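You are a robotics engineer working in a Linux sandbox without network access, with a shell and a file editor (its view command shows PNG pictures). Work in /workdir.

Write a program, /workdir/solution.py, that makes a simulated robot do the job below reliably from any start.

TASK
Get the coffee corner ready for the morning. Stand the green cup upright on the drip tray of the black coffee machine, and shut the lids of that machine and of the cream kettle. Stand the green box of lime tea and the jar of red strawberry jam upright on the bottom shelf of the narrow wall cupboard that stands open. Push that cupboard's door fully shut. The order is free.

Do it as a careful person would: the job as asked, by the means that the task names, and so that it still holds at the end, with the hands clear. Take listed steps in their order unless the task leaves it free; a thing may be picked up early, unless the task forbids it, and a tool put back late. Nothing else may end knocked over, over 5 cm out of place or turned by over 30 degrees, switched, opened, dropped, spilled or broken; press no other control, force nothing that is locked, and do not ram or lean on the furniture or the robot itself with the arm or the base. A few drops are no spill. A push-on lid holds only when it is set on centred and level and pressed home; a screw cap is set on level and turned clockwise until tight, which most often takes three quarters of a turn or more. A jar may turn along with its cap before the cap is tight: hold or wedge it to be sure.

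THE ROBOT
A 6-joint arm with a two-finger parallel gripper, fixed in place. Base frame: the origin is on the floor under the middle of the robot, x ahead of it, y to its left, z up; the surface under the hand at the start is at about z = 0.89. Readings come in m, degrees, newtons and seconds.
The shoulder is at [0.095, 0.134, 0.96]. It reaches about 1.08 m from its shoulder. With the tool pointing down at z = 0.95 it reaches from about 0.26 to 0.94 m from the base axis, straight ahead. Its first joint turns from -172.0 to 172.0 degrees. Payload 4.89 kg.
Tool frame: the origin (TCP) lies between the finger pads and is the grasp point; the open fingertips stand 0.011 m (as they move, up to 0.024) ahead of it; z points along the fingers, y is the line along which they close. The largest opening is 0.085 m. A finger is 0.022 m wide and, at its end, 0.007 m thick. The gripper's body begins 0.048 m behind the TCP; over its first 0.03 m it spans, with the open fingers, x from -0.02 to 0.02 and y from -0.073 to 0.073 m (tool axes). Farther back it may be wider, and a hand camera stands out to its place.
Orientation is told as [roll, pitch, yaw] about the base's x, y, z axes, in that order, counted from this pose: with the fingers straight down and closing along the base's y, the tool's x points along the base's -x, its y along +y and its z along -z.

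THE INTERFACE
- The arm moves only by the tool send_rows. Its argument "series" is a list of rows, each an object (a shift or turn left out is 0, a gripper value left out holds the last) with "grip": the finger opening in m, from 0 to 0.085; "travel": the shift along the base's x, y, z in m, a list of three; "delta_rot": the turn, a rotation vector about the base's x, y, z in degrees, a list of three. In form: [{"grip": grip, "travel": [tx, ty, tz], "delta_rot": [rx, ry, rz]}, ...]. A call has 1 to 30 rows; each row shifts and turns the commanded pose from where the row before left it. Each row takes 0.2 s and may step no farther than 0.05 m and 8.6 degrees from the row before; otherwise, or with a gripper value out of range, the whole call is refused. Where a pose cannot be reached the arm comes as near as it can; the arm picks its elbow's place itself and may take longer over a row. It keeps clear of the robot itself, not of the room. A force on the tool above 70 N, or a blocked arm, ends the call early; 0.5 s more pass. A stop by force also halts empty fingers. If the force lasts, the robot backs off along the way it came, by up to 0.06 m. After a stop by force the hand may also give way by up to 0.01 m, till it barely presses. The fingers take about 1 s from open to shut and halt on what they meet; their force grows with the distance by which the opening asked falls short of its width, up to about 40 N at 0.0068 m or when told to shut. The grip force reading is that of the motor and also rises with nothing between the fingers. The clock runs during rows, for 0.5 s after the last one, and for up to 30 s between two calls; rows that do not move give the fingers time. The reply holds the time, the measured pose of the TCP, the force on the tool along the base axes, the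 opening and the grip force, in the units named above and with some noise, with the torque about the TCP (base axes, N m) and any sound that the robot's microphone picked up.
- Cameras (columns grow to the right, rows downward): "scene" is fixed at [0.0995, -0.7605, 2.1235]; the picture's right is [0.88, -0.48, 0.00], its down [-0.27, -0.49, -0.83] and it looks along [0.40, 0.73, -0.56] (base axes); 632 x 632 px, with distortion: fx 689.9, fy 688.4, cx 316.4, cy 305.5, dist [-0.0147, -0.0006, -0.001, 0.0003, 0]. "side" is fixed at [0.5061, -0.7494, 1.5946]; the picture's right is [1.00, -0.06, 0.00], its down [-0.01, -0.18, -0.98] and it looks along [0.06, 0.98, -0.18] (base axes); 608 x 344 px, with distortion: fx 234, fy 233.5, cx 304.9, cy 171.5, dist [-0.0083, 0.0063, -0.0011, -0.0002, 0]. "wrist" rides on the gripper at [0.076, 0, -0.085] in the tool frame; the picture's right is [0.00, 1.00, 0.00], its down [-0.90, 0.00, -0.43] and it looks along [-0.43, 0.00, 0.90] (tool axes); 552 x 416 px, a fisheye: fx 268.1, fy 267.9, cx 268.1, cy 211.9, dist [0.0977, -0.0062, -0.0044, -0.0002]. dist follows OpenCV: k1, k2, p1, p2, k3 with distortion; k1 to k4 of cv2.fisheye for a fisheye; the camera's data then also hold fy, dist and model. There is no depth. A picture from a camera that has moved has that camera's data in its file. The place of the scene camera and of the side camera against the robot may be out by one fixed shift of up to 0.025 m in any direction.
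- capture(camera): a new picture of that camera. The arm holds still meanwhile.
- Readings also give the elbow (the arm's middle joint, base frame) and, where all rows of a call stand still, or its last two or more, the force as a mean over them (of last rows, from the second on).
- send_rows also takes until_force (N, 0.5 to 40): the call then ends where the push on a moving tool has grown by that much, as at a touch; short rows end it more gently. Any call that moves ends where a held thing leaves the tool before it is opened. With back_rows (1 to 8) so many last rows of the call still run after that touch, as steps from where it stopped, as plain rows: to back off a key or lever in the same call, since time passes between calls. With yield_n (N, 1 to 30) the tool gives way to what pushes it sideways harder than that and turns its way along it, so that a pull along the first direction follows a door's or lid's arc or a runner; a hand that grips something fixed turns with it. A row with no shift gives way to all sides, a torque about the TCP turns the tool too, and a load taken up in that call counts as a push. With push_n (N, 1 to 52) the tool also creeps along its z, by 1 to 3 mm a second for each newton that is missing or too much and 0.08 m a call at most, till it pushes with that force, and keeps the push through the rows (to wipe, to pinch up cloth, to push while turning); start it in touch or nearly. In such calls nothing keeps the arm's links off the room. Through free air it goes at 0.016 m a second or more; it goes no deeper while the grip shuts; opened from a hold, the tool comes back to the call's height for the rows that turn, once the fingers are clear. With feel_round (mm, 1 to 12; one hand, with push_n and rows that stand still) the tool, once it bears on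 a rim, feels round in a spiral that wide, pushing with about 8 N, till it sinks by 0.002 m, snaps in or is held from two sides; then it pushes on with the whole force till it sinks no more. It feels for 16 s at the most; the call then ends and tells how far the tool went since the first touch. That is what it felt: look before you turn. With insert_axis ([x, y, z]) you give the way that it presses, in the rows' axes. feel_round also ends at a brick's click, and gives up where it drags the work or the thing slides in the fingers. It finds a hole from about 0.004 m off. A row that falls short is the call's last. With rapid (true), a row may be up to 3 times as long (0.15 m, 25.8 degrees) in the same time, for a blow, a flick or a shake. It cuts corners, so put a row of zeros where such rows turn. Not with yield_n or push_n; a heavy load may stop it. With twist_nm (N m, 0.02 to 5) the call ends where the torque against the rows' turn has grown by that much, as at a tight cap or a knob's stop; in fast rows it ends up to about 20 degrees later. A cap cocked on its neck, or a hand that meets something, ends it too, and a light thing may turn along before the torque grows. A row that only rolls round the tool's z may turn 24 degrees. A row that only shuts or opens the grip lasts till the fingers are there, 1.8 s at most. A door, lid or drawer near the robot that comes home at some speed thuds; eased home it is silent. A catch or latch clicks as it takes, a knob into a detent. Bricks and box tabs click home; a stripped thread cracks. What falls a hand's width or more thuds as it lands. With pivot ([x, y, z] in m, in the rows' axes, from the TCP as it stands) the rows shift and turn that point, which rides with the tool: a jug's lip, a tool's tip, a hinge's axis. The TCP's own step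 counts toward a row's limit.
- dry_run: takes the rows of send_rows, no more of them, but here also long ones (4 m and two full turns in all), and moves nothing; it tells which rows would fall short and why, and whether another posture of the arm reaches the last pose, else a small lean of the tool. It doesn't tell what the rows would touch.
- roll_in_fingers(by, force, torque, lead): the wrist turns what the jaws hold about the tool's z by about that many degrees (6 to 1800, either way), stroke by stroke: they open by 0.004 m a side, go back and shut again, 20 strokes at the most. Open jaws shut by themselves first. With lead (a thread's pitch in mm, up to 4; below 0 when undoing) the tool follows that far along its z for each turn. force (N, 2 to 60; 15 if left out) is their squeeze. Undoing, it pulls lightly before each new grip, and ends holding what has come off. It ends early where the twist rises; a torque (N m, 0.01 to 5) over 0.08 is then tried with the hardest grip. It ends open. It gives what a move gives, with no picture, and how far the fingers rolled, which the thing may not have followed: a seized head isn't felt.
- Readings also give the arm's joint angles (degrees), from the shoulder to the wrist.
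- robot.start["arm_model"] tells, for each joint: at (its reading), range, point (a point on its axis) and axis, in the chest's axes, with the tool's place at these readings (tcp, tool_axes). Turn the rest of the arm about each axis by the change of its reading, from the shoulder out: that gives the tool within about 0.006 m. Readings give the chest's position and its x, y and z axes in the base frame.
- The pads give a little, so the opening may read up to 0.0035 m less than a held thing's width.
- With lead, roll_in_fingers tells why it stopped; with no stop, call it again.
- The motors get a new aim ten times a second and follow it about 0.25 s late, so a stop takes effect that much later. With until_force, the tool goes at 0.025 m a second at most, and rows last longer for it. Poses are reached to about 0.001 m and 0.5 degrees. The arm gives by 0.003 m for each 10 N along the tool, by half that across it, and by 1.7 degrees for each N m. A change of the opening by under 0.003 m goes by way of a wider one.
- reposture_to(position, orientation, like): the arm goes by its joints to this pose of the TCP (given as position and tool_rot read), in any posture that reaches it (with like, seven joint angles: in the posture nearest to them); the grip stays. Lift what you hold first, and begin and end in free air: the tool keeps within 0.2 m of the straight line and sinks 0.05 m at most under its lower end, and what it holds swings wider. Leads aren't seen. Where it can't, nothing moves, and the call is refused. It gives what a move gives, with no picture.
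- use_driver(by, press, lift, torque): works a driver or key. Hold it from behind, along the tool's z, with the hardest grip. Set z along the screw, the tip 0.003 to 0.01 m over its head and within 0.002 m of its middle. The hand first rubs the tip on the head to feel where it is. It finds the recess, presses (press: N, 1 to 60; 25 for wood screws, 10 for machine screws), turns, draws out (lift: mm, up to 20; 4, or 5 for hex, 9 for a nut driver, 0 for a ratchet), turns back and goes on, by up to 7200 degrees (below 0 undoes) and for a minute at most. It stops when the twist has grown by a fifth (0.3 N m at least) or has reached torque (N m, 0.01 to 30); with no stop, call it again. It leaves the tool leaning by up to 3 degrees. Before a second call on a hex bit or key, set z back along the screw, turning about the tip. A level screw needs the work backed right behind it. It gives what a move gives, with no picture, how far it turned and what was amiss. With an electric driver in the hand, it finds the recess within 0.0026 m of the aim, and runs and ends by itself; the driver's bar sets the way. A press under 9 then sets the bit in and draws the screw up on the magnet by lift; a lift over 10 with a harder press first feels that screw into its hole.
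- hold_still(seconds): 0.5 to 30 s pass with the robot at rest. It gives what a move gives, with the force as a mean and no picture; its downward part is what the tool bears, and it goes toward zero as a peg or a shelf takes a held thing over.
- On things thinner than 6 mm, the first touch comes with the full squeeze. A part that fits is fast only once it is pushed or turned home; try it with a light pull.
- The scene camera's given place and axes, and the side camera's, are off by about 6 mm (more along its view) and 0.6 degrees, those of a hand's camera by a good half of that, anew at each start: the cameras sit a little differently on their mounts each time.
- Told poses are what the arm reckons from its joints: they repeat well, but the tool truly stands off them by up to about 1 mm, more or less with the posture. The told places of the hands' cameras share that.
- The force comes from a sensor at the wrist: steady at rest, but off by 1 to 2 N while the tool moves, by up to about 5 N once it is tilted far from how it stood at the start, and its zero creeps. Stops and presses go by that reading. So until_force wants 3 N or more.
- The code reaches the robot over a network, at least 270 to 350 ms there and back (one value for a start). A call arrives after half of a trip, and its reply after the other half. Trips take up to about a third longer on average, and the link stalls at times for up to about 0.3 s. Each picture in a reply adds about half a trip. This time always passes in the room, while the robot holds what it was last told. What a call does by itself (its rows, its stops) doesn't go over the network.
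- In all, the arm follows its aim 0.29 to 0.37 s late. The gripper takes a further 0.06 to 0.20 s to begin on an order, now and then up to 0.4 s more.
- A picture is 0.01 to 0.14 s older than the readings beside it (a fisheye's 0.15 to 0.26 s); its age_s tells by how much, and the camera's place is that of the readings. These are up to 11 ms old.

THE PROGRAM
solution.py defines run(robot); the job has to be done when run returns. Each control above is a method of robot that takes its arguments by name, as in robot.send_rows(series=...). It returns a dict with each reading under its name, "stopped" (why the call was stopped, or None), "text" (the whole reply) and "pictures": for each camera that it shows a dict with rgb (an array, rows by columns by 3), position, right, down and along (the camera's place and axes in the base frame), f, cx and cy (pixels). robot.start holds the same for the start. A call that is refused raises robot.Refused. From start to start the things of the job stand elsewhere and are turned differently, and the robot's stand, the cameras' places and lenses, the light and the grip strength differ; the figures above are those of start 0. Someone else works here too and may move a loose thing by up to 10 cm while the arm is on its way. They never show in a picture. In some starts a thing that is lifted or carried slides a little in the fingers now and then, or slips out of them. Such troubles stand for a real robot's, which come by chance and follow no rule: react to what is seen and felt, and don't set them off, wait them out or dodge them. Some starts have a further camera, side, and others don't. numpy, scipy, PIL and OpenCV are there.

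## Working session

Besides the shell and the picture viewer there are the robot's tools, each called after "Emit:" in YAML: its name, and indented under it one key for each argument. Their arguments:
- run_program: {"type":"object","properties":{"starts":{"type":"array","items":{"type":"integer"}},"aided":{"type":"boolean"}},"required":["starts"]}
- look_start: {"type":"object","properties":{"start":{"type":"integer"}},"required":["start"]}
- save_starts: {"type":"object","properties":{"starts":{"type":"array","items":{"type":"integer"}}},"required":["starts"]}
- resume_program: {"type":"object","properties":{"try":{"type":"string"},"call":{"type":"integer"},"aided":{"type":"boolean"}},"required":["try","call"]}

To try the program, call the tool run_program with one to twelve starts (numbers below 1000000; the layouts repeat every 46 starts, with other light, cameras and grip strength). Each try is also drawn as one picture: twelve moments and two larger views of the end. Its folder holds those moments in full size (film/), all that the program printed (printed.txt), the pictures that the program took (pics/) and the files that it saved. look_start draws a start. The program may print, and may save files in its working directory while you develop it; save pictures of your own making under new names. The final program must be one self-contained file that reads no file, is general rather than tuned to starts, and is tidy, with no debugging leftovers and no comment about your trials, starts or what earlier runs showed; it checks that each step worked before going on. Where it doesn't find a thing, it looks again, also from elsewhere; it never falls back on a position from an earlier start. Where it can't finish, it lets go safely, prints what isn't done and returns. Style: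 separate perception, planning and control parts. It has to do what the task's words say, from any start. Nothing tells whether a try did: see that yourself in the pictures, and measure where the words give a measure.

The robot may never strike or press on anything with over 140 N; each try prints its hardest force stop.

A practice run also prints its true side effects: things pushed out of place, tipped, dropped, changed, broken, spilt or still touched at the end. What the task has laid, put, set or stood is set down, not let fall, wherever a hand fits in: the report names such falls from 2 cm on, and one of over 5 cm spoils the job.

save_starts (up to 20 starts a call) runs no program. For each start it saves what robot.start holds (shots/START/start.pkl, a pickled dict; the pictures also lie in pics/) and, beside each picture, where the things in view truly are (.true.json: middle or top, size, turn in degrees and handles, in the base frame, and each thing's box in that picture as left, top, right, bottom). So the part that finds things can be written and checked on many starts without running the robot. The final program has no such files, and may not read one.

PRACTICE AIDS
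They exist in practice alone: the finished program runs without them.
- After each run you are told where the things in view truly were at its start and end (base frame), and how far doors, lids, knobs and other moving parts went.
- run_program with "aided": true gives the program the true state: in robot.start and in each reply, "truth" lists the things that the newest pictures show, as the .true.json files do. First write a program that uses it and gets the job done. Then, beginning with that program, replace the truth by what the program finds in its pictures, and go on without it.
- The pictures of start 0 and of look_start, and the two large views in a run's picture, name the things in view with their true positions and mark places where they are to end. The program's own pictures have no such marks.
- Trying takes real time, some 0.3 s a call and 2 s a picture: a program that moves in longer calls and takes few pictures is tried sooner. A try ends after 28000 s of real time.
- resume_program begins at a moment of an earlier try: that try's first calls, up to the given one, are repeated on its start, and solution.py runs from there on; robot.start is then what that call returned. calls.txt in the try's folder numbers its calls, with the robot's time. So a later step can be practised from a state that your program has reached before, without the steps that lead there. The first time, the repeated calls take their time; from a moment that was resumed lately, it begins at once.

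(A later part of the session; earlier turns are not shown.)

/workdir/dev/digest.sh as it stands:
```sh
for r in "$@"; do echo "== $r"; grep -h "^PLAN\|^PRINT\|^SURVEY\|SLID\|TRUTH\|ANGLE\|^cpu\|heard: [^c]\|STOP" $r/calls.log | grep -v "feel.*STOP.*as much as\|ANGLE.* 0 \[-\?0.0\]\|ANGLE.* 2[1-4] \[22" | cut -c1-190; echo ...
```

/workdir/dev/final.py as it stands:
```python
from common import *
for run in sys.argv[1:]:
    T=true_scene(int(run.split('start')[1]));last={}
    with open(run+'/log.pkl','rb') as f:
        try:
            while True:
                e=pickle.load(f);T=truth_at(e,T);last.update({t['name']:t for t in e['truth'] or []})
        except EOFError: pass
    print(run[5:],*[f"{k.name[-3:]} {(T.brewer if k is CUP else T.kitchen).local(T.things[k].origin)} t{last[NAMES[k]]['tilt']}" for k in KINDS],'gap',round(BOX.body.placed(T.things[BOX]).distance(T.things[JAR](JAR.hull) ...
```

Emit:
run_program:
  starts: [187,191,195,198,202,206,210,215]
  aided: true

```text
start 187: the program crashed; ended at 180 s after 51 calls; force stops 0; side effects: lime tea box x111 is still touched; picture: runs/031_start187/film.png
truly, at the start (base frame, m): coffee brewer lid middle [0.311, 0.722, 1.251], turned to 75.0 degrees (shut 0.0, open 80.0); kettle lid middle [0.496, 0.672, 1.161], turned to 75.0 degrees (shut 0.0, open 82.0); jam jar middle [0.446, 0.454, 0.937], turned 176.0 degrees; narrow wall cupboard bottom shelf top [0.4, 0.749, 1.497], turned 0.0 degrees; lime tea box middle [0.512, 0.3, 0.95], turned -164.0 degrees; coffee cup middle [0.23, 0.413, 0.929], turned -52.0 degrees; coffee brewer cup tray top [0.297, 0.593, 0.912], turned -6.0 degrees; narrow wall cupboard door middle [0.589, 0.372, 1.828], turned to 90.0 degrees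 (shut 0.0, open 95.0)
truly, at the end (base frame, m): coffee brewer lid middle [0.304, 0.651, 1.192], turned to -0.0 degrees (shut 0.0, open 80.0); kettle lid middle [0.503, 0.714, 1.105], turned to -0.0 degrees (shut 0.0, open 82.0); jam jar middle [0.446, 0.454, 0.937], turned 176.0 degrees; narrow wall cupboard bottom shelf top [0.4, 0.749, 1.497], turned 0.0 degrees; lime tea box middle [0.512, 0.302, 0.98], turned -163.0 degrees; coffee cup middle [0.23, 0.413, 0.929], turned -52.0 degrees; coffee brewer cup tray top [0.297, 0.593, 0.912], turned -6.0 degrees; narrow wall cupboard door middle [0.589, 0.372, 1.828], turned to 90.0 degrees (shut 0.0, open 95.0); coffee brewer cup button middle [0.322, 0.577, 1.13], slid to -0.0 (shut 0.0, open 0.002); coffee brewer power button middle [0.27, 0.583, 1.13], slid to -0.0 (shut 0.0, open 0.002); oven mode dial middle [0.732, 0.289, 0.704], turned to 0.0 degrees (shut 0.0, open 270.0); kettle middle [0.498, 0.687, 1.004], turned -100.0 degrees; kettle switch middle [0.398, 0.68, 0.928], turned to 0.0 degrees (shut 0.0, open 14.0); coffee brewer middle [0.307, 0.685, 1.031], turned -6.0 degrees; kettle base middle [0.503, 0.718, 0.901], turned -100.0 degrees
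truly, parts that move: coffee brewer lid turns from 0 (shut) to 80 (open) degrees: 75 at the start, -0 to 75 on the way, -0 at the end; kettle lid turns from 0 (shut) to 82 (open) degrees: 75 at the start, -0 to 75 on the way, -0 at the end; narrow wall cupboard door turns from 0 (shut) to 95 (open) degrees: 90 at the start, 90 to 90 on the way, 90 at the end; coffee brewer cup button slides from 0 (shut) to 2 (open) mm: -0 at the start, -0 to -0 on the way, -0 at the end; coffee brewer power button slides from 0 (shut) to 2 (open) mm: -0 at the start, -0 to -0 on the way, -0 at the end; dishwasher start button slides from 0 (shut) to 2 (open) mm: -0 at the start, -0 to -0 on the way, -0 at the end; kettle switch turns from 0 (shut) to 14 (open) degrees: 0 at the start, 0 to 0 on the way, 0 at the end; oven mode dial turns from 0 (shut) to 270 (open) degrees: 0 at the start, 0 to 0 on the way, 0 at the end
Traceback (most recent call last):
  File "solution.py", line 1804, in run
    _run(spy);spy.say('cpu',round(time.process_time()))
    ~~~~^^^^^
  File "solution.py", line 1732, in run
    job.do()
    ~~~~~~^^
  File "solution.py", line 1509, in do
    self.bring_things_home()
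    ~~~~~~~~~~~~~~~~~~~~~~^^
  File "solution.py", line 1616, in bring_things_home
    self.move(plan)
    ~~~~~~~~~^^^^^^
  File "solution.py", line 1795, in move
    K=j.scene.kitchen;j.spy.say('PLAN',p.kind.name,f'h{wrap(p.grasp[3]-K.yaw):.0f} p{p.grasp[4]:.0f}',K.local(p.spot.point).round(3),f'room {p.room*1000:.0f} cpu {time.process_time():.0f}');return super().move(p)
                                                                                                                                                                                                     ~~~~~~~~~~~~^^^
  File "solution.py", line 1628, in move
    return self.set_down(spots)
           ~~~~~~~~~~~~~^^^^^^^
  File "solution.py", line 1681, in set_down
    kind, spot = self.held, self.line_up(spots)
                            ~~~~~~~~~~~~^^^^^^^
  File "solution.py", line 1817, in line_up
    p=set_down_pose(j.hold,pt,h);p[4]+=70
  File "solution.py", line 1075, in set_down_pose
    foot = hold @ spot.foot
                  ^^^^^^^^^
AttributeError: 'numpy.ndarray' object has no attribute 'foot'

start 191: the program crashed; ended at 365 s after 111 calls; force stops 0; side effects: lime tea box x111 is still touched; picture: runs/031_start191/film.png
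truly, at the start (base frame, m): coffee brewer lid middle [0.695, 0.397, 1.251], turned to 75.0 degrees (shut 0.0, open 80.0); kettle lid middle [0.79, 0.231, 1.161], turned to 75.0 degrees (shut 0.0, open 82.0); jam jar middle [0.401, 0.308, 0.937], turned -145.0 degrees; lime tea box middle [0.561, 0.061, 0.95], turned 159.0 degrees; coffee cup middle [0.36, 0.176, 0.929], turned -58.0 degrees; coffee brewer cup tray top [0.595, 0.315, 0.912], turned -51.0 degrees; narrow wall cupboard door middle [0.644, -0.048, 1.828], turned to 90.0 degrees (shut 0.0, open 95.0); coffee brewer cup button middle [0.601, 0.287, 1.13], slid to -0.0 (shut 0.0, open 0.002); coffee brewer power button middle [0.568, 0.327, 1.13], slid to -0.0 (shut 0.0, open 0.002); coffee brewer middle [0.666, 0.373, 1.031], turned -51.0 degrees; kettle middle [0.802, 0.24, 1.004], turned -145.0 degrees; kettle switch middle [0.727, 0.305, 0.928], turned to 0.0 degrees (shut 0.0, open 14.0)
truly, at the end (base frame, m): coffee brewer lid middle [0.64, 0.352, 1.192], turned to -0.0 degrees (shut 0.0, open 80.0); kettle lid middle [0.825, 0.255, 1.105], turned to -0.0 degrees (shut 0.0, open 82.0); jam jar middle [0.75, 0.253, 1.544], turned -132.0 degrees; lime tea box middle [0.562, 0.059, 0.98], turned 159.0 degrees; coffee cup middle [0.591, 0.331, 0.951], turned 91.0 degrees; coffee brewer cup tray top [0.595, 0.315, 0.912], turned -51.0 degrees; narrow wall cupboard door middle [0.644, -0.048, 1.828], turned to 90.0 degrees (shut 0.0, open 95.0); coffee brewer cup button middle [0.601, 0.287, 1.13], slid to -0.0 (shut 0.0, open 0.002); coffee brewer power button middle [0.568, 0.327, 1.13], slid to -0.0 (shut 0.0, open 0.002); kettle switch middle [0.727, 0.305, 0.928], turned to 0.0 degrees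 (shut 0.0, open 14.0); kettle middle [0.802, 0.24, 1.004], turned -145.0 degrees; coffee brewer middle [0.666, 0.373, 1.031], turned -51.0 degrees; kettle base middle [0.828, 0.258, 0.901], turned -145.0 degrees; dishwasher start button middle [0.279, 0.213, 0.771], slid to -0.0 (shut 0.0, open 0.002); brewer water tank middle [0.742, 0.435, 1.012], turned -51.0 degrees
truly, parts that move: coffee brewer lid turns from 0 (shut) to 80 (open) degrees: 75 at the start, -0 to 75 on the way, -0 at the end; kettle lid turns from 0 (shut) to 82 (open) degrees: 75 at the start, -0 to 75 on the way, -0 at the end; narrow wall cupboard door turns from 0 (shut) to 95 (open) degrees: 90 at the start, 90 to 90 on the way, 90 at the end; coffee brewer cup button slides from 0 (shut) to 2 (open) mm: -0 at the start, -0 to -0 on the way, -0 at the end; coffee brewer power button slides from 0 (shut) to 2 (open) mm: -0 at the start, -0 to -0 on the way, -0 at the end; kettle switch turns from 0 (shut) to 14 (open) degrees: 0 at the start, 0 to 0 on the way, 0 at the end; dishwasher start button slides from 0 (shut) to 2 (open) mm: -0 at the start, -0 to -0 on the way, -0 at the end; dishwasher program dial turns from 0 (shut) to 240 (open) degrees: 0 at the start, 0 to 0 on the way, 0 at the end
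Could not pick up the jam jar: things are not where they were.
Traceback (most recent call last):
  File "solution.py", line 1804, in run
    _run(spy);spy.say('cpu',round(time.process_time()))
    ~~~~^^^^^
  File "solution.py", line 1732, in run
    job.do()
    ~~~~~~^^
  File "solution.py", line 1509, in do
    self.bring_things_home()
    ~~~~~~~~~~~~~~~~~~~~~~^^
  File "solution.py", line 1616, in bring_things_home
    self.move(plan)
    ~~~~~~~~~^^^^^^
  File "solution.py", line 1795, in move
    K=j.scene.kitchen;j.spy.say('PLAN',p.kind.name,f'h{wrap(p.grasp[3]-K.yaw):.0f} p{p.grasp[4]:.0f}',K.local(p.spot.point).round(3),f'room {p.room*1000:.0f} cpu {time.process_time():.0f}');return super().move(p)
                                                                                                                                                                                                     ~~~~~~~~~~~~^^^
  File "solution.py", line 1628, in move
    return self.set_down(spots)
           ~~~~~~~~~~~~~^^^^^^^
  File "solution.py", line 1681, in set_down
    kind, spot = self.held, self.line_up(spots)
                            ~~~~~~~~~~~~^^^^^^^
  File "solution.py", line 1817, in line_up
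    p=set_down_pose(j.hold,pt,h);p[4]+=70
  File "solution.py", line 1075, in set_down_pose
    foot = hold @ spot.foot
                  ^^^^^^^^^
AttributeError: 'numpy.ndarray' object has no attribute 'foot'

start 195: the program crashed; ended at 177 s after 55 calls; force stops 0; side effects: lime tea box x111 is still touched; picture: runs/031_start195/film.png
truly, at the start (base frame, m): coffee brewer lid middle [0.695, 0.397, 1.251], turned to 75.0 degrees (shut 0.0, open 80.0); kettle lid middle [0.79, 0.231, 1.161], turned to 75.0 degrees (shut 0.0, open 82.0); jam jar middle [0.471, 0.119, 0.937], turned 13.0 degrees; narrow wall cupboard bottom shelf top [0.777, 0.353, 1.497], turned -45.0 degrees; lime tea box middle [0.556, -0.057, 0.95], turned 112.0 degrees; coffee cup middle [0.266, 0.287, 0.929], turned 159.0 degrees; coffee brewer cup tray top [0.595, 0.315, 0.912], turned -51.0 degrees; narrow wall cupboard door middle [0.644, -0.048, 1.828], turned to 90.0 degrees (shut 0.0, open 95.0); coffee brewer cup button middle [0.601, 0.287, 1.13], slid to -0.0 (shut 0.0, open 0.002); coffee brewer power button middle [0.568, 0.327, 1.13], slid to -0.0 (shut 0.0, open 0.002); coffee brewer middle [0.666, 0.373, 1.031], turned -51.0 degrees; kettle middle [0.802, 0.24, 1.004], turned -145.0 degrees; kettle switch middle [0.727, 0.305, 0.928], turned to 0.0 degrees (shut 0.0, open 14.0)
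truly, at the end (base frame, m): coffee brewer lid middle [0.64, 0.352, 1.192], turned to -0.0 degrees (shut 0.0, open 80.0); kettle lid middle [0.825, 0.255, 1.105], turned to -0.0 degrees (shut 0.0, open 82.0); narrow wall cupboard bottom shelf top [0.777, 0.353, 1.497], turned -45.0 degrees; lime tea box middle [0.555, -0.056, 0.98], turned 111.0 degrees; coffee cup middle [0.266, 0.287, 0.929], turned 159.0 degrees; coffee brewer cup tray top [0.595, 0.315, 0.912], turned -51.0 degrees; narrow wall cupboard door middle [0.644, -0.048, 1.828], turned to 90.0 degrees (shut 0.0, open 95.0); oven mode dial middle [0.687, -0.208, 0.704], turned to 0.0 degrees (shut 0.0, open 270.0); kettle middle [0.802, 0.24, 1.004], turned -145.0 degrees; kettle switch middle [0.727, 0.305, 0.928], turned to 0.0 degrees (shut 0.0, open 14.0); kettle base middle [0.828, 0.258, 0.901], turned -145.0 degrees
truly, parts that move: coffee brewer lid turns from 0 (shut) to 80 (open) degrees: 75 at the start, -0 to 75 on the way, -0 at the end; kettle lid turns from 0 (shut) to 82 (open) degrees: 75 at the start, -0 to 75 on the way, -0 at the end; narrow wall cupboard door turns from 0 (shut) to 95 (open) degrees: 90 at the start, 90 to 90 on the way, 90 at the end; coffee brewer cup button slides from 0 (shut) to 2 (open) mm: -0 at the start, -0 to -0 on the way, -0 at the end; coffee brewer power button slides from 0 (shut) to 2 (open) mm: -0 at the start, -0 to -0 on the way, -0 at the end; kettle switch turns from 0 (shut) to 14 (open) degrees: 0 at the start, 0 to 0 on the way, 0 at the end; dishwasher start button slides from 0 (shut) to 2 (open) mm: -0 at the start, -0 to -0 on the way, -0 at the end; oven mode dial turns from 0 (shut) to 270 (open) degrees: 0 at the start, 0 to 0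 on the way, 0 at the end
Traceback (most recent call last):
  File "solution.py", line 1804, in run
    _run(spy);spy.say('cpu',round(time.process_time()))
    ~~~~^^^^^
  File "solution.py", line 1732, in run
    job.do()
    ~~~~~~^^
  File "solution.py", line 1509, in do
    self.bring_things_home()
    ~~~~~~~~~~~~~~~~~~~~~~^^
  File "solution.py", line 1616, in bring_things_home
    self.move(plan)
    ~~~~~~~~~^^^^^^
  File "solution.py", line 1795, in move
    K=j.scene.kitchen;j.spy.say('PLAN',p.kind.name,f'h{wrap(p.grasp[3]-K.yaw):.0f} p{p.grasp[4]:.0f}',K.local(p.spot.point).round(3),f'room {p.room*1000:.0f} cpu {time.process_time():.0f}');return super().move(p)
                                                                                                                                                                                                     ~~~~~~~~~~~~^^^
  File "solution.py", line 1628, in move
    return self.set_down(spots)
           ~~~~~~~~~~~~~^^^^^^^
  File "solution.py", line 1681, in set_down
    kind, spot = self.held, self.line_up(spots)
                            ~~~~~~~~~~~~^^^^^^^
  File "solution.py", line 1817, in line_up
    p=set_down_pose(j.hold,pt,h);p[4]+=70
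  File "solution.py", line 1075, in set_down_pose
    foot = hold @ spot.foot
                  ^^^^^^^^^
AttributeError: 'numpy.ndarray' object has no attribute 'foot'

start 198: the program crashed; ended at 182 s after 53 calls; force stops 0; side effects: lime tea box x111 is still touched; picture: runs/031_start198/film.png
truly, at the start (base frame, m): coffee brewer lid middle [0.311, 0.722, 1.251], turned to 75.0 degrees (shut 0.0, open 80.0); kettle lid middle [0.496, 0.672, 1.161], turned to 75.0 degrees (shut 0.0, open 82.0); jam jar middle [0.273, 0.406, 0.937], turned 121.0 degrees; narrow wall cupboard bottom shelf top [0.4, 0.749, 1.497], turned 0.0 degrees; lime tea box middle [0.526, 0.392, 0.95], turned -79.0 degrees; coffee cup middle [0.118, 0.508, 0.929], turned 141.0 degrees; coffee brewer cup tray top [0.297, 0.593, 0.912], turned -6.0 degrees; narrow wall cupboard door middle [0.589, 0.372, 1.828], turned to 90.0 degrees (shut 0.0, open 95.0)
truly, at the end (base frame, m): coffee brewer lid middle [0.304, 0.651, 1.192], turned to -0.0 degrees (shut 0.0, open 80.0); kettle lid middle [0.503, 0.714, 1.105], turned to -0.0 degrees (shut 0.0, open 82.0); jam jar middle [0.273, 0.406, 0.937], turned 121.0 degrees; narrow wall cupboard bottom shelf top [0.4, 0.749, 1.497], turned 0.0 degrees; lime tea box middle [0.526, 0.393, 0.98], turned -80.0 degrees; coffee cup middle [0.118, 0.508, 0.929], turned 141.0 degrees; coffee brewer cup tray top [0.297, 0.593, 0.912], turned -6.0 degrees; narrow wall cupboard door middle [0.589, 0.372, 1.828], turned to 90.0 degrees (shut 0.0, open 95.0); coffee brewer cup button middle [0.322, 0.577, 1.13], slid to -0.0 (shut 0.0, open 0.002); kettle middle [0.498, 0.687, 1.004], turned -100.0 degrees; kettle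 switch middle [0.398, 0.68, 0.928], turned to 0.0 degrees (shut 0.0, open 14.0); coffee brewer power button middle [0.27, 0.583, 1.13], slid to -0.0 (shut 0.0, open 0.002); kettle base middle [0.503, 0.718, 0.901], turned -100.0 degrees; coffee brewer middle [0.307, 0.685, 1.031], turned -6.0 degrees
truly, parts that move: coffee brewer lid turns from 0 (shut) to 80 (open) degrees: 75 at the start, -0 to 75 on the way, -0 at the end; kettle lid turns from 0 (shut) to 82 (open) degrees: 75 at the start, -0 to 75 on the way, -0 at the end; narrow wall cupboard door turns from 0 (shut) to 95 (open) degrees: 90 at the start, 90 to 90 on the way, 90 at the end; coffee brewer cup button slides from 0 (shut) to 2 (open) mm: -0 at the start, -0 to -0 on the way, -0 at the end; coffee brewer power button slides from 0 (shut) to 2 (open) mm: -0 at the start, -0 to -0 on the way, -0 at the end; dishwasher start button slides from 0 (shut) to 2 (open) mm: -0 at the start, -0 to -0 on the way, -0 at the end; kettle switch turns from 0 (shut) to 14 (open) degrees: 0 at the start, 0 to 0 on the way, 0 at the end; oven mode dial turns from 0 (shut) to 270 (open) degrees: 0 at the start, 0 to 0 on the way, 0 at the end
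Traceback (most recent call last):
  File "solution.py", line 1804, in run
    _run(spy);spy.say('cpu',round(time.process_time()))
    ~~~~^^^^^
  File "solution.py", line 1732, in run
    job.do()
    ~~~~~~^^
  File "solution.py", line 1509, in do
    self.bring_things_home()
    ~~~~~~~~~~~~~~~~~~~~~~^^
  File "solution.py", line 1616, in bring_things_home
    self.move(plan)
    ~~~~~~~~~^^^^^^
  File "solution.py", line 1795, in move
    K=j.scene.kitchen;j.spy.say('PLAN',p.kind.name,f'h{wrap(p.grasp[3]-K.yaw):.0f} p{p.grasp[4]:.0f}',K.local(p.spot.point).round(3),f'room {p.room*1000:.0f} cpu {time.process_time():.0f}');return super().move(p)
                                                                                                                                                                                                     ~~~~~~~~~~~~^^^
  File "solution.py", line 1628, in move
    return self.set_down(spots)
           ~~~~~~~~~~~~~^^^^^^^
  File "solution.py", line 1681, in set_down
    kind, spot = self.held, self.line_up(spots)
                            ~~~~~~~~~~~~^^^^^^^
  File "solution.py", line 1817, in line_up
    p=set_down_pose(j.hold,pt,h);p[4]+=70
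  File "solution.py", line 1075, in set_down_pose
    foot = hold @ spot.foot
                  ^^^^^^^^^
AttributeError: 'numpy.ndarray' object has no attribute 'foot'

start 202: the program crashed; ended at 162 s after 50 calls; force stops 0; side effects: lime tea box x111 is still touched; picture: runs/031_start202/film.png
truly, at the start (base frame, m): coffee brewer lid middle [0.731, 0.291, 1.251], turned to 75.0 degrees (shut 0.0, open 80.0); kettle lid middle [0.826, 0.125, 1.161], turned to 75.0 degrees (shut 0.0, open 82.0); jam jar middle [0.439, 0.081, 0.937], turned 92.0 degrees; narrow wall cupboard bottom shelf top [0.813, 0.247, 1.497], turned -45.0 degrees; lime tea box middle [0.707, -0.105, 0.95], turned 28.0 degrees; coffee cup middle [0.417, 0.278, 0.929], turned -103.0 degrees; coffee brewer cup tray top [0.63, 0.209, 0.912], turned -51.0 degrees; narrow wall cupboard door middle [0.679, -0.154, 1.828], turned to 90.0 degrees (shut 0.0, open 95.0); coffee brewer power button middle [0.603, 0.221, 1.13], slid to -0.0 (shut 0.0, open 0.002); coffee brewer cup button middle [0.636, 0.181, 1.13], slid to -0.0 (shut 0.0, open 0.002); coffee brewer middle [0.702, 0.267, 1.031], turned -51.0 degrees
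truly, at the end (base frame, m): coffee brewer lid middle [0.675, 0.246, 1.192], turned to -0.0 degrees (shut 0.0, open 80.0); kettle lid middle [0.861, 0.149, 1.105], turned to -0.0 degrees (shut 0.0, open 82.0); jam jar middle [0.439, 0.081, 0.937], turned 92.0 degrees; narrow wall cupboard bottom shelf top [0.813, 0.247, 1.497], turned -45.0 degrees; lime tea box middle [0.709, -0.105, 0.98], turned 28.0 degrees; coffee cup middle [0.417, 0.278, 0.929], turned -103.0 degrees; coffee brewer cup tray top [0.63, 0.209, 0.912], turned -51.0 degrees; narrow wall cupboard door middle [0.679, -0.154, 1.828], turned to 90.0 degrees (shut 0.0, open 95.0); kettle middle [0.838, 0.134, 1.004], turned -145.0 degrees; coffee brewer cup button middle [0.636, 0.181, 1.13], slid to -0.0 (shut 0.0, open 0.002); kettle switch middle [0.763, 0.199, 0.928], turned to 0.0 degrees (shut 0.0, open 14.0); kettle base middle [0.863, 0.152, 0.901], turned -145.0 degrees; coffee brewer power button middle [0.603, 0.221, 1.13], slid to -0.0 (shut 0.0, open 0.002); coffee brewer middle [0.702, 0.267, 1.031], turned -51.0 degrees
truly, parts that move: coffee brewer lid turns from 0 (shut) to 80 (open) degrees: 75 at the start, -0 to 75 on the way, -0 at the end; kettle lid turns from 0 (shut) to 82 (open) degrees: 75 at the start, -0 to 75 on the way, -0 at the end; narrow wall cupboard door turns from 0 (shut) to 95 (open) degrees: 90 at the start, 90 to 90 on the way, 90 at the end; coffee brewer power button slides from 0 (shut) to 2 (open) mm: -0 at the start, -0 to -0 on the way, -0 at the end; coffee brewer cup button slides from 0 (shut) to 2 (open) mm: -0 at the start, -0 to -0 on the way, -0 at the end; dishwasher start button slides from 0 (shut) to 2 (open) mm: -0 at the start, -0 to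 -0 on the way, -0 at the end; kettle switch turns from 0 (shut) to 14 (open) degrees: 0 at the start, 0 to 0 on the way, 0 at the end; oven mode dial turns from 0 (shut) to 270 (open) degrees: 0 at the start, 0 to 0 on the way, 0 at the end
Traceback (most recent call last):
  File "solution.py", line 1804, in run
    _run(spy);spy.say('cpu',round(time.process_time()))
    ~~~~^^^^^
  File "solution.py", line 1732, in run
    job.do()
    ~~~~~~^^
  File "solution.py", line 1509, in do
    self.bring_things_home()
    ~~~~~~~~~~~~~~~~~~~~~~^^
  File "solution.py", line 1616, in bring_things_home
    self.move(plan)
    ~~~~~~~~~^^^^^^
  File "solution.py", line 1795, in move
    K=j.scene.kitchen;j.spy.say('PLAN',p.kind.name,f'h{wrap(p.grasp[3]-K.yaw):.0f} p{p.grasp[4]:.0f}',K.local(p.spot.point).round(3),f'room {p.room*1000:.0f} cpu {time.process_time():.0f}');return super().move(p)
                                                                                                                                                                                                     ~~~~~~~~~~~~^^^
  File "solution.py", line 1628, in move
    return self.set_down(spots)
           ~~~~~~~~~~~~~^^^^^^^
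  File "solution.py", line 1681, in set_down
    kind, spot = self.held, self.line_up(spots)
                            ~~~~~~~~~~~~^^^^^^^
  File "solution.py", line 1817, in line_up
    p=set_down_pose(j.hold,pt,h);p[4]+=70
  File "solution.py", line 1075, in set_down_pose
    foot = hold @ spot.foot
                  ^^^^^^^^^
AttributeError: 'numpy.ndarray' object has no attribute 'foot'

start 206: the program crashed; ended at 227 s after 77 calls; force stops 0; side effects: jam jar x79 is still touched; picture: runs/031_start206/film.png
truly, at the start (base frame, m): coffee brewer lid middle [0.731, 0.361, 1.251], turned to 75.0 degrees (shut 0.0, open 80.0); kettle lid middle [0.826, 0.195, 1.161], turned to 75.0 degrees (shut 0.0, open 82.0); jam jar middle [0.594, -0.105, 0.937], turned 134.0 degrees; narrow wall cupboard bottom shelf top [0.812, 0.317, 1.497], turned -45.0 degrees; lime tea box middle [0.617, 0.105, 0.95], turned -134.0 degrees; coffee cup middle [0.258, 0.281, 0.929], turned -139.0 degrees; coffee brewer cup tray top [0.63, 0.28, 0.912], turned -51.0 degrees; narrow wall cupboard door middle [0.679, -0.083, 1.828], turned to 90.0 degrees (shut 0.0, open 95.0); coffee brewer cup button middle [0.636, 0.251, 1.13], slid to -0.0 (shut 0.0, open 0.002); coffee brewer power button middle [0.603, 0.292, 1.13], slid to -0.0 (shut 0.0, open 0.002); coffee brewer middle [0.701, 0.338, 1.031], turned -51.0 degrees
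truly, at the end (base frame, m): coffee brewer lid middle [0.675, 0.317, 1.192], turned to -0.0 degrees (shut 0.0, open 80.0); kettle lid middle [0.861, 0.22, 1.105], turned to -0.0 degrees (shut 0.0, open 82.0); jam jar middle [0.594, -0.105, 0.967], turned 133.0 degrees; narrow wall cupboard bottom shelf top [0.812, 0.317, 1.497], turned -45.0 degrees; lime tea box middle [0.789, 0.223, 1.557], turned -164.0 degrees; coffee brewer cup tray top [0.63, 0.28, 0.912], turned -51.0 degrees; narrow wall cupboard door middle [0.679, -0.083, 1.828], turned to 90.0 degrees (shut 0.0, open 95.0); oven mode dial middle [0.722, -0.243, 0.704], turned to 0.0 degrees (shut 0.0, open 270.0); coffee brewer cup button middle [0.636, 0.251, 1.13], slid to -0.0 (shut 0.0, open 0.002); kettle middle [0.837, 0.204, 1.004], turned -145.0 degrees; kettle switch middle [0.762, 0.27, 0.928], turned to 0.0 degrees (shut 0.0, open 14.0); coffee brewer power button middle [0.603, 0.292, 1.13], slid to -0.0 (shut 0.0, open 0.002); kettle base middle [0.863, 0.222, 0.901], turned -145.0 degrees
truly, parts that move: coffee brewer lid turns from 0 (shut) to 80 (open) degrees: 75 at the start, -0 to 75 on the way, -0 at the end; kettle lid turns from 0 (shut) to 82 (open) degrees: 75 at the start, -0 to 75 on the way, -0 at the end; narrow wall cupboard door turns from 0 (shut) to 95 (open) degrees: 90 at the start, 90 to 90 on the way, 90 at the end; coffee brewer cup button slides from 0 (shut) to 2 (open) mm: -0 at the start, -0 to -0 on the way, -0 at the end; coffee brewer power button slides from 0 (shut) to 2 (open) mm: -0 at the start, -0 to -0 on the way, -0 at the end; dishwasher start button slides from 0 (shut) to 2 (open) mm: -0 at the start, -0 to -0 on the way, -0 at the end; kettle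 switch turns from 0 (shut) to 14 (open) degrees: 0 at the start, 0 to 0 on the way, 0 at the end; oven mode dial turns from 0 (shut) to 270 (open) degrees: 0 at the start, 0 to 0 on the way, 0 at the end
Traceback (most recent call last):
  File "solution.py", line 1804, in run
    _run(spy);spy.say('cpu',round(time.process_time()))
    ~~~~^^^^^
  File "solution.py", line 1732, in run
    job.do()
    ~~~~~~^^
  File "solution.py", line 1509, in do
    self.bring_things_home()
    ~~~~~~~~~~~~~~~~~~~~~~^^
  File "solution.py", line 1616, in bring_things_home
    self.move(plan)
    ~~~~~~~~~^^^^^^
  File "solution.py", line 1795, in move
    K=j.scene.kitchen;j.spy.say('PLAN',p.kind.name,f'h{wrap(p.grasp[3]-K.yaw):.0f} p{p.grasp[4]:.0f}',K.local(p.spot.point).round(3),f'room {p.room*1000:.0f} cpu {time.process_time():.0f}');return super().move(p)
                                                                                                                                                                                                     ~~~~~~~~~~~~^^^
  File "solution.py", line 1628, in move
    return self.set_down(spots)
           ~~~~~~~~~~~~~^^^^^^^
  File "solution.py", line 1681, in set_down
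    kind, spot = self.held, self.line_up(spots)
                            ~~~~~~~~~~~~^^^^^^^
  File "solution.py", line 1817, in line_up
    p=set_down_pose(j.hold,pt,h);p[4]+=70
  File "solution.py", line 1075, in set_down_pose
    foot = hold @ spot.foot
                  ^^^^^^^^^
AttributeError: 'numpy.ndarray' object has no attribute 'foot'

start 210: the program crashed; ended at 172 s after 56 calls; force stops 0; side effects: lime tea box x111 is still touched; picture: runs/031_start210/film.png
truly, at the start (base frame, m): coffee brewer lid middle [0.731, 0.361, 1.251], turned to 75.0 degrees (shut 0.0, open 80.0); kettle lid middle [0.826, 0.195, 1.161], turned to 75.0 degrees (shut 0.0, open 82.0); jam jar middle [0.489, 0.124, 0.937], turned 119.0 degrees; narrow wall cupboard bottom shelf top [0.812, 0.317, 1.497], turned -45.0 degrees; lime tea box middle [0.579, -0.036, 0.95], turned 112.0 degrees; coffee cup middle [0.409, 0.374, 0.929], turned -19.0 degrees; coffee brewer cup tray top [0.63, 0.28, 0.912], turned -51.0 degrees; narrow wall cupboard door middle [0.679, -0.083, 1.828], turned to 90.0 degrees (shut 0.0, open 95.0); coffee brewer cup button middle [0.636, 0.251, 1.13], slid to -0.0 (shut 0.0, open 0.002); coffee brewer power button middle [0.603, 0.292, 1.13], slid to -0.0 (shut 0.0, open 0.002); coffee brewer middle [0.701, 0.338, 1.031], turned -51.0 degrees
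truly, at the end (base frame, m): coffee brewer lid middle [0.675, 0.317, 1.192], turned to -0.0 degrees (shut 0.0, open 80.0); kettle lid middle [0.861, 0.22, 1.105], turned to -0.0 degrees (shut 0.0, open 82.0); jam jar middle [0.489, 0.124, 0.937], turned 119.0 degrees; narrow wall cupboard bottom shelf top [0.812, 0.317, 1.497], turned -45.0 degrees; lime tea box middle [0.578, -0.035, 0.979], turned 112.0 degrees; coffee brewer cup tray top [0.63, 0.28, 0.912], turned -51.0 degrees; narrow wall cupboard door middle [0.679, -0.083, 1.828], turned to 90.0 degrees (shut 0.0, open 95.0); coffee brewer cup button middle [0.636, 0.251, 1.13], slid to -0.0 (shut 0.0, open 0.002); kettle middle [0.837, 0.204, 1.004], turned -145.0 degrees; coffee brewer power button middle [0.603, 0.292, 1.13], slid to -0.0 (shut 0.0, open 0.002); kettle switch middle [0.762, 0.27, 0.928], turned to 0.0 degrees (shut 0.0, open 14.0); coffee brewer middle [0.701, 0.338, 1.031], turned -51.0 degrees; kettle base middle [0.863, 0.222, 0.901], turned -145.0 degrees; dishwasher start button middle [0.314, 0.177, 0.771], slid to -0.0 (shut 0.0, open 0.002)
truly, parts that move: coffee brewer lid turns from 0 (shut) to 80 (open) degrees: 75 at the start, -0 to 75 on the way, -0 at the end; kettle lid turns from 0 (shut) to 82 (open) degrees: 75 at the start, -0 to 75 on the way, -0 at the end; narrow wall cupboard door turns from 0 (shut) to 95 (open) degrees: 90 at the start, 90 to 90 on the way, 90 at the end; coffee brewer cup button slides from 0 (shut) to 2 (open) mm: -0 at the start, -0 to -0 on the way, -0 at the end; coffee brewer power button slides from 0 (shut) to 2 (open) mm: -0 at the start, -0 to -0 on the way, -0 at the end; dishwasher start button slides from 0 (shut) to 2 (open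) mm: -0 at the start, -0 to -0 on the way, -0 at the end; kettle switch turns from 0 (shut) to 14 (open) degrees: 0 at the start, 0 to 0 on the way, 0 at the end; oven mode dial turns from 0 (shut) to 270 (open) degrees: 0 at the start, 0 to 0 on the way, 0 at the end
Traceback (most recent call last):
  File "solution.py", line 1804, in run
    _run(spy);spy.say('cpu',round(time.process_time()))
    ~~~~^^^^^
  File "solution.py", line 1732, in run
    job.do()
    ~~~~~~^^
  File "solution.py", line 1509, in do
    self.bring_things_home()
    ~~~~~~~~~~~~~~~~~~~~~~^^
  File "solution.py", line 1616, in bring_things_home
    self.move(plan)
    ~~~~~~~~~^^^^^^
  File "solution.py", line 1795, in move
    K=j.scene.kitchen;j.spy.say('PLAN',p.kind.name,f'h{wrap(p.grasp[3]-K.yaw):.0f} p{p.grasp[4]:.0f}',K.local(p.spot.point).round(3),f'room {p.room*1000:.0f} cpu {time.process_time():.0f}');return super().move(p)
                                                                                                                                                                                                     ~~~~~~~~~~~~^^^
  File "solution.py", line 1628, in move
    return self.set_down(spots)
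           ~~~~~~~~~~~~~^^^^^^^
  File "solution.py", line 1681, in set_down
    kind, spot = self.held, self.line_up(spots)
                            ~~~~~~~~~~~~^^^^^^^
  File "solution.py", line 1817, in line_up
    p=set_down_pose(j.hold,pt,h);p[4]+=70
  File "solution.py", line 1075, in set_down_pose
    foot = hold @ spot.foot
                  ^^^^^^^^^
AttributeError: 'numpy.ndarray' object has no attribute 'foot'

start 215: the program crashed; ended at 234 s after 75 calls; force stops 0; side effects: jam jar x79 is still touched; picture: runs/031_start215/film.png
truly, at the start (base frame, m): coffee brewer lid middle [0.731, 0.291, 1.251], turned to 75.0 degrees (shut 0.0, open 80.0); kettle lid middle [0.826, 0.125, 1.161], turned to 75.0 degrees (shut 0.0, open 82.0); jam jar middle [0.54, -0.018, 0.937], turned 71.0 degrees; narrow wall cupboard bottom shelf top [0.813, 0.247, 1.497], turned -45.0 degrees; lime tea box middle [0.617, -0.102, 0.95], turned -136.0 degrees; coffee cup middle [0.38, 0.208, 0.929], turned 59.0 degrees; coffee brewer cup tray top [0.63, 0.209, 0.912], turned -51.0 degrees; narrow wall cupboard door middle [0.679, -0.154, 1.828], turned to 90.0 degrees (shut 0.0, open 95.0); coffee brewer power button middle [0.603, 0.221, 1.13], slid to -0.0 (shut 0.0, open 0.002); coffee brewer cup button middle [0.636, 0.181, 1.13], slid to -0.0 (shut 0.0, open 0.002); coffee brewer middle [0.702, 0.267, 1.031], turned -51.0 degrees
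truly, at the end (base frame, m): coffee brewer lid middle [0.675, 0.246, 1.192], turned to -0.0 degrees (shut 0.0, open 80.0); kettle lid middle [0.861, 0.149, 1.105], turned to -0.0 degrees (shut 0.0, open 82.0); jam jar middle [0.541, -0.018, 0.967], turned 71.0 degrees; narrow wall cupboard bottom shelf top [0.813, 0.247, 1.497], turned -45.0 degrees; lime tea box middle [0.787, 0.149, 1.557], turned -163.0 degrees; coffee cup middle [0.38, 0.208, 0.929], turned 59.0 degrees; coffee brewer cup tray top [0.63, 0.209, 0.912], turned -51.0 degrees; narrow wall cupboard door middle [0.679, -0.154, 1.828], turned to 90.0 degrees (shut 0.0, open 95.0); coffee brewer cup button middle [0.636, 0.181, 1.13], slid to -0.0 (shut 0.0, open 0.002); coffee brewer power button middle [0.603, 0.221, 1.13], slid to -0.0 (shut 0.0, open 0.002); kettle switch middle [0.763, 0.199, 0.928], turned to 0.0 degrees (shut 0.0, open 14.0); coffee brewer middle [0.702, 0.267, 1.031], turned -51.0 degrees; kettle middle [0.838, 0.134, 1.004], turned -145.0 degrees; kettle base middle [0.863, 0.152, 0.901], turned -145.0 degrees; brewer water tank middle [0.778, 0.329, 1.012], turned -51.0 degrees
truly, parts that move: coffee brewer lid turns from 0 (shut) to 80 (open) degrees: 75 at the start, -0 to 75 on the way, -0 at the end; kettle lid turns from 0 (shut) to 82 (open) degrees: 75 at the start, -0 to 75 on the way, -0 at the end; narrow wall cupboard door turns from 0 (shut) to 95 (open) degrees: 90 at the start, 90 to 90 on the way, 90 at the end; coffee brewer power button slides from 0 (shut) to 2 (open) mm: -0 at the start, -0 to -0 on the way, -0 at the end; coffee brewer cup button slides from 0 (shut) to 2 (open) mm: -0 at the start, -0 to -0 on the way, -0 at the end; dishwasher start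 button slides from 0 (shut) to 2 (open) mm: -0 at the start, -0 to -0 on the way, -0 at the end; kettle switch turns from 0 (shut) to 14 (open) degrees: 0 at the start, 0 to 0 on the way, 0 at the end; oven mode dial turns from 0 (shut) to 270 (open) degrees: 0 at the start, 0 to 0 on the way, 0 at the end
Traceback (most recent call last):
  File "solution.py", line 1804, in run
    _run(spy);spy.say('cpu',round(time.process_time()))
    ~~~~^^^^^
  File "solution.py", line 1732, in run
    job.do()
    ~~~~~~^^
  File "solution.py", line 1509, in do
    self.bring_things_home()
    ~~~~~~~~~~~~~~~~~~~~~~^^
  File "solution.py", line 1616, in bring_things_home
    self.move(plan)
    ~~~~~~~~~^^^^^^
  File "solution.py", line 1795, in move
    K=j.scene.kitchen;j.spy.say('PLAN',p.kind.name,f'h{wrap(p.grasp[3]-K.yaw):.0f} p{p.grasp[4]:.0f}',K.local(p.spot.point).round(3),f'room {p.room*1000:.0f} cpu {time.process_time():.0f}');return super().move(p)
                                                                                                                                                                                                     ~~~~~~~~~~~~^^^
  File "solution.py", line 1628, in move
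    return self.set_down(spots)
           ~~~~~~~~~~~~~^^^^^^^
  File "solution.py", line 1681, in set_down
    kind, spot = self.held, self.line_up(spots)
                            ~~~~~~~~~~~~^^^^^^^
  File "solution.py", line 1817, in line_up
    p=set_down_pose(j.hold,pt,h);p[4]+=70
  File "solution.py", line 1075, in set_down_pose
    foot = hold @ spot.foot
                  ^^^^^^^^^
AttributeError: 'numpy.ndarray' object has no attribute 'foot'
```

```bash
cd /workdir; bash dev/digest.sh runs/031_* | grep -v SURVEY; python3 dev/final.py runs/031_*; grep leant runs/031_*/calls.log | cut -c1-250
```

```text
== runs/031_start187
PLAN tea box h17 p24 [-0.145  0.095  1.497] room 19 cpu 48
bigerr 0 lost 0
== runs/031_start191
PLAN jam jar h-45 p30 [-0.145  0.09   1.497] room 24 cpu 44
     TRUTH jam jar moved [-0.048  0.027  0.   ] in hand [ 0.053 -0.047  0.105] was [0.074 0.001 0.179] tilt 0 foot 0.89
PRINT Could not pick up the jam jar: things are not where they were.
PLAN jam jar h55 p30 [-0.145  0.09   1.497] room 23 cpu 56
PLAN cup h-55 p35 [-0.3    0.023  0.912] room 18 cpu 68
PLAN tea box h24 p27 [-0.27   0.095  1.497] room 23 cpu 85
bigerr 0 lost 0
== runs/031_start195
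PLAN tea box h157 p30 [-0.145  0.095  1.497] room 17 cpu 37
bigerr 0 lost 1
== runs/031_start198
PLAN tea box h101 p21 [-0.145  0.095  1.497] room 26 cpu 48
bigerr 1 lost 0
== runs/031_start202
PLAN tea box h73 p21 [-0.145  0.095  1.497] room 23 cpu 36
bigerr 0 lost 0
== runs/031_start206
PLAN tea box h90 p21 [-0.145  0.095  1.497] room 23 cpu 37
PLAN jam jar h55 p30 [-0.27   0.09   1.497] room 23 cpu 49
bigerr 0 lost 0
== runs/031_start210
PLAN tea box h156 p27 [-0.145  0.095  1.497] room 20 cpu 37
bigerr 0 lost 0
== runs/031_start215
PLAN tea box h89 p18 [-0.145  0.095  1.497] room 24 cpu 39
     TRUTH lime tea box moved [0.005 0.108 0.299] in hand [0.022 0.    0.026] was [ 0.017 -0.001  0.024] tilt 0 foot 1.217
   HOLD tea box SLID [0.006 0.    0.003] 0.4  e3/-0d
PLAN jam jar h75 p30 [-0.27   0.09   1.497] room 23 cpu 56
bigerr 0 lost 0
031_start187 box [-0.086 -0.268  0.92 ] t0 jar [-0.152 -0.116  0.89 ] t0 cup [-0.061 -0.172  0.89 ] t0 gap 0.1 [-0.0, -0.0, 90.0]
031_start191 box [-0.143 -0.181  0.92 ] t1 jar [-0.147  0.089  1.497] t0 cup [ 0.001 -0.005  0.912] t0 gap 0.496 [-0.0, -0.0, 90.0]
031_start195 box [-0.066 -0.267  0.92 ] t1 jar [-0.25  -0.203  0.89 ] t0 cup [-0.168 -0.263  0.89 ] t0 gap 0.119 [-0.0, -0.0, 90.0]
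031_start198 box [-0.072 -0.177  0.92 ] t1 jar [-0.325 -0.164  0.89 ] t0 cup [-0.153 -0.114  0.89 ] t0 gap 0.183 [-0.0, -0.0, 90.0]
031_start202 box [-0.023 -0.143  0.92 ] t1 jar [-0.345 -0.202  0.89 ] t0 cup [-0.199 -0.106  0.89 ] t0 gap 0.249 [-0.0, -0.0, 90.0]
031_start206 box [-0.148  0.095  1.497] t0 jar [-0.054 -0.274  0.92 ] t1 cup [-0.235 -0.269  0.89 ] t0 gap 0.567 [-0.0, -0.0, 90.0]
031_start210 box [-0.115 -0.236  0.919] t0 jar [-0.29  -0.187  0.89 ] t0 cup [-0.228 -0.123  0.89 ] t0 gap 0.106 [-0.0, -0.0, 90.0]
031_start215 box [-0.147  0.092  1.497] t0 jar [-0.203 -0.2    0.92 ] t1 cup [-0.149 -0.213  0.89 ] t0 gap 0.529 [-0.0, -0.0, 90.0]
```

```bash
cd /workdir; ls; ls src dev; wc -l src/*.py; cat dev/build.sh; cat dev/chaos2.py; ls runs | tail -20
```

```text
dev
pics
runs
shots
solution.py
src
start0
view
dev:
_all.py
aided1.py
aided2.py
build.sh
cal003.npy
cam0.py
chaos.py
chaos2.py
common.py
digest.sh
ed.py
ex1.py
final.py
griptest.py
griptest2.py
kf.py
kin0.py
m1.py
m2.py
mont.py
mounts.pkl
mounts2.pkl
par.sh
probe1.py
probe2.py
probe3.py
show.py
show2.py
solution_aided1.py
spy.py
summ.py
t1.py
t_a.py
t_app.py
t_door.py
t_door2.py
t_door3.py
t_flap.py
t_held.py
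t_job.py
t_joint.py
t_kit.py
t_looks.py
t_lying.py
t_mount.py
t_mount0.py
t_over.py
t_plan.py
t_probe.py
t_rate.py
t_refit.py
t_refit2.py
t_replay.py
t_route.py
t_things.py
t_wide.py
tune.py

src:
a_head.py
b_shapes.py
c1_view.py
c2_fit.py
c3_models.py
c4_locate.py
d_plan.py
e_control.py
f_job.py
  153 src/a_head.py
  174 src/b_shapes.py
  112 src/c1_view.py
  164 src/c2_fit.py
   72 src/c3_models.py
  201 src/c4_locate.py
  490 src/d_plan.py
  108 src/e_control.py
  260 src/f_job.py
 1734 total
cd /workdir; cat src/*.py > solution.py; [ "$1" = spy ] && cat dev/spy.py ${@:2} >> solution.py; python3 -c "import ast;ast.parse(open('/workdir/solution.py').read())"; wc -l solution.py

_Job2=Job
class Job(_Job2):
    """Practice only: lays one thing on its side, to try the recovery."""
    victim=None
    def line_up(j,spots):
        if j.victim is None:
            j.victim=VICTIMS[int(j.spy.start['pictures']['wrist']['rgb'].sum())%len(VICTIMS)]
        if j.held is j.victim and j.arm.pose[4]<50:
            j.victim=False;k=j.held;sp=j.space();opts=[]
            for pt in counter_points(j.scene):
                for h in j.scene.kitchen.yaw+np.array([60,90,120]):
                    p=set_down_pose(j.hold,pt,h);p[4]+=70
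                    pts=(tool_frame(p)@j.hold)(k.hull);p[:2]+=pt[:2]-pts.mean(0)[:2];p[2]+=COUNTER_Z+0.03-pts[:,2].min()
                    o=min(s.distance((tool_frame(p)@j.hold)(k.hull)).min() for s in j.scene.solids(without=k)[1:])
                    opts.append((min(sp.room(p),0.02)+0.2*min(o,0.03)+0.1*j.scene.kitchen.local(pt)[1],p))
            p=max(opts,key=lambda o:o[0])[1];j.go(p);j.arm.feel(-0.028*Z,4);j.arm.grip(OPEN);j.arm.glide([shifted(j.arm.pose,up=0.08)])
            raise Failed('CHAOS laid it down')
        return super().line_up(spots)
027_start189
027_start192
027_start196
027_start200
027_start213
028_start190
028_start203
029_start193
029_start209
029_start212
029_start217
030_start212
031_start187
031_start191
031_start195
031_start198
031_start202
031_start206
031_start210
031_start215
```

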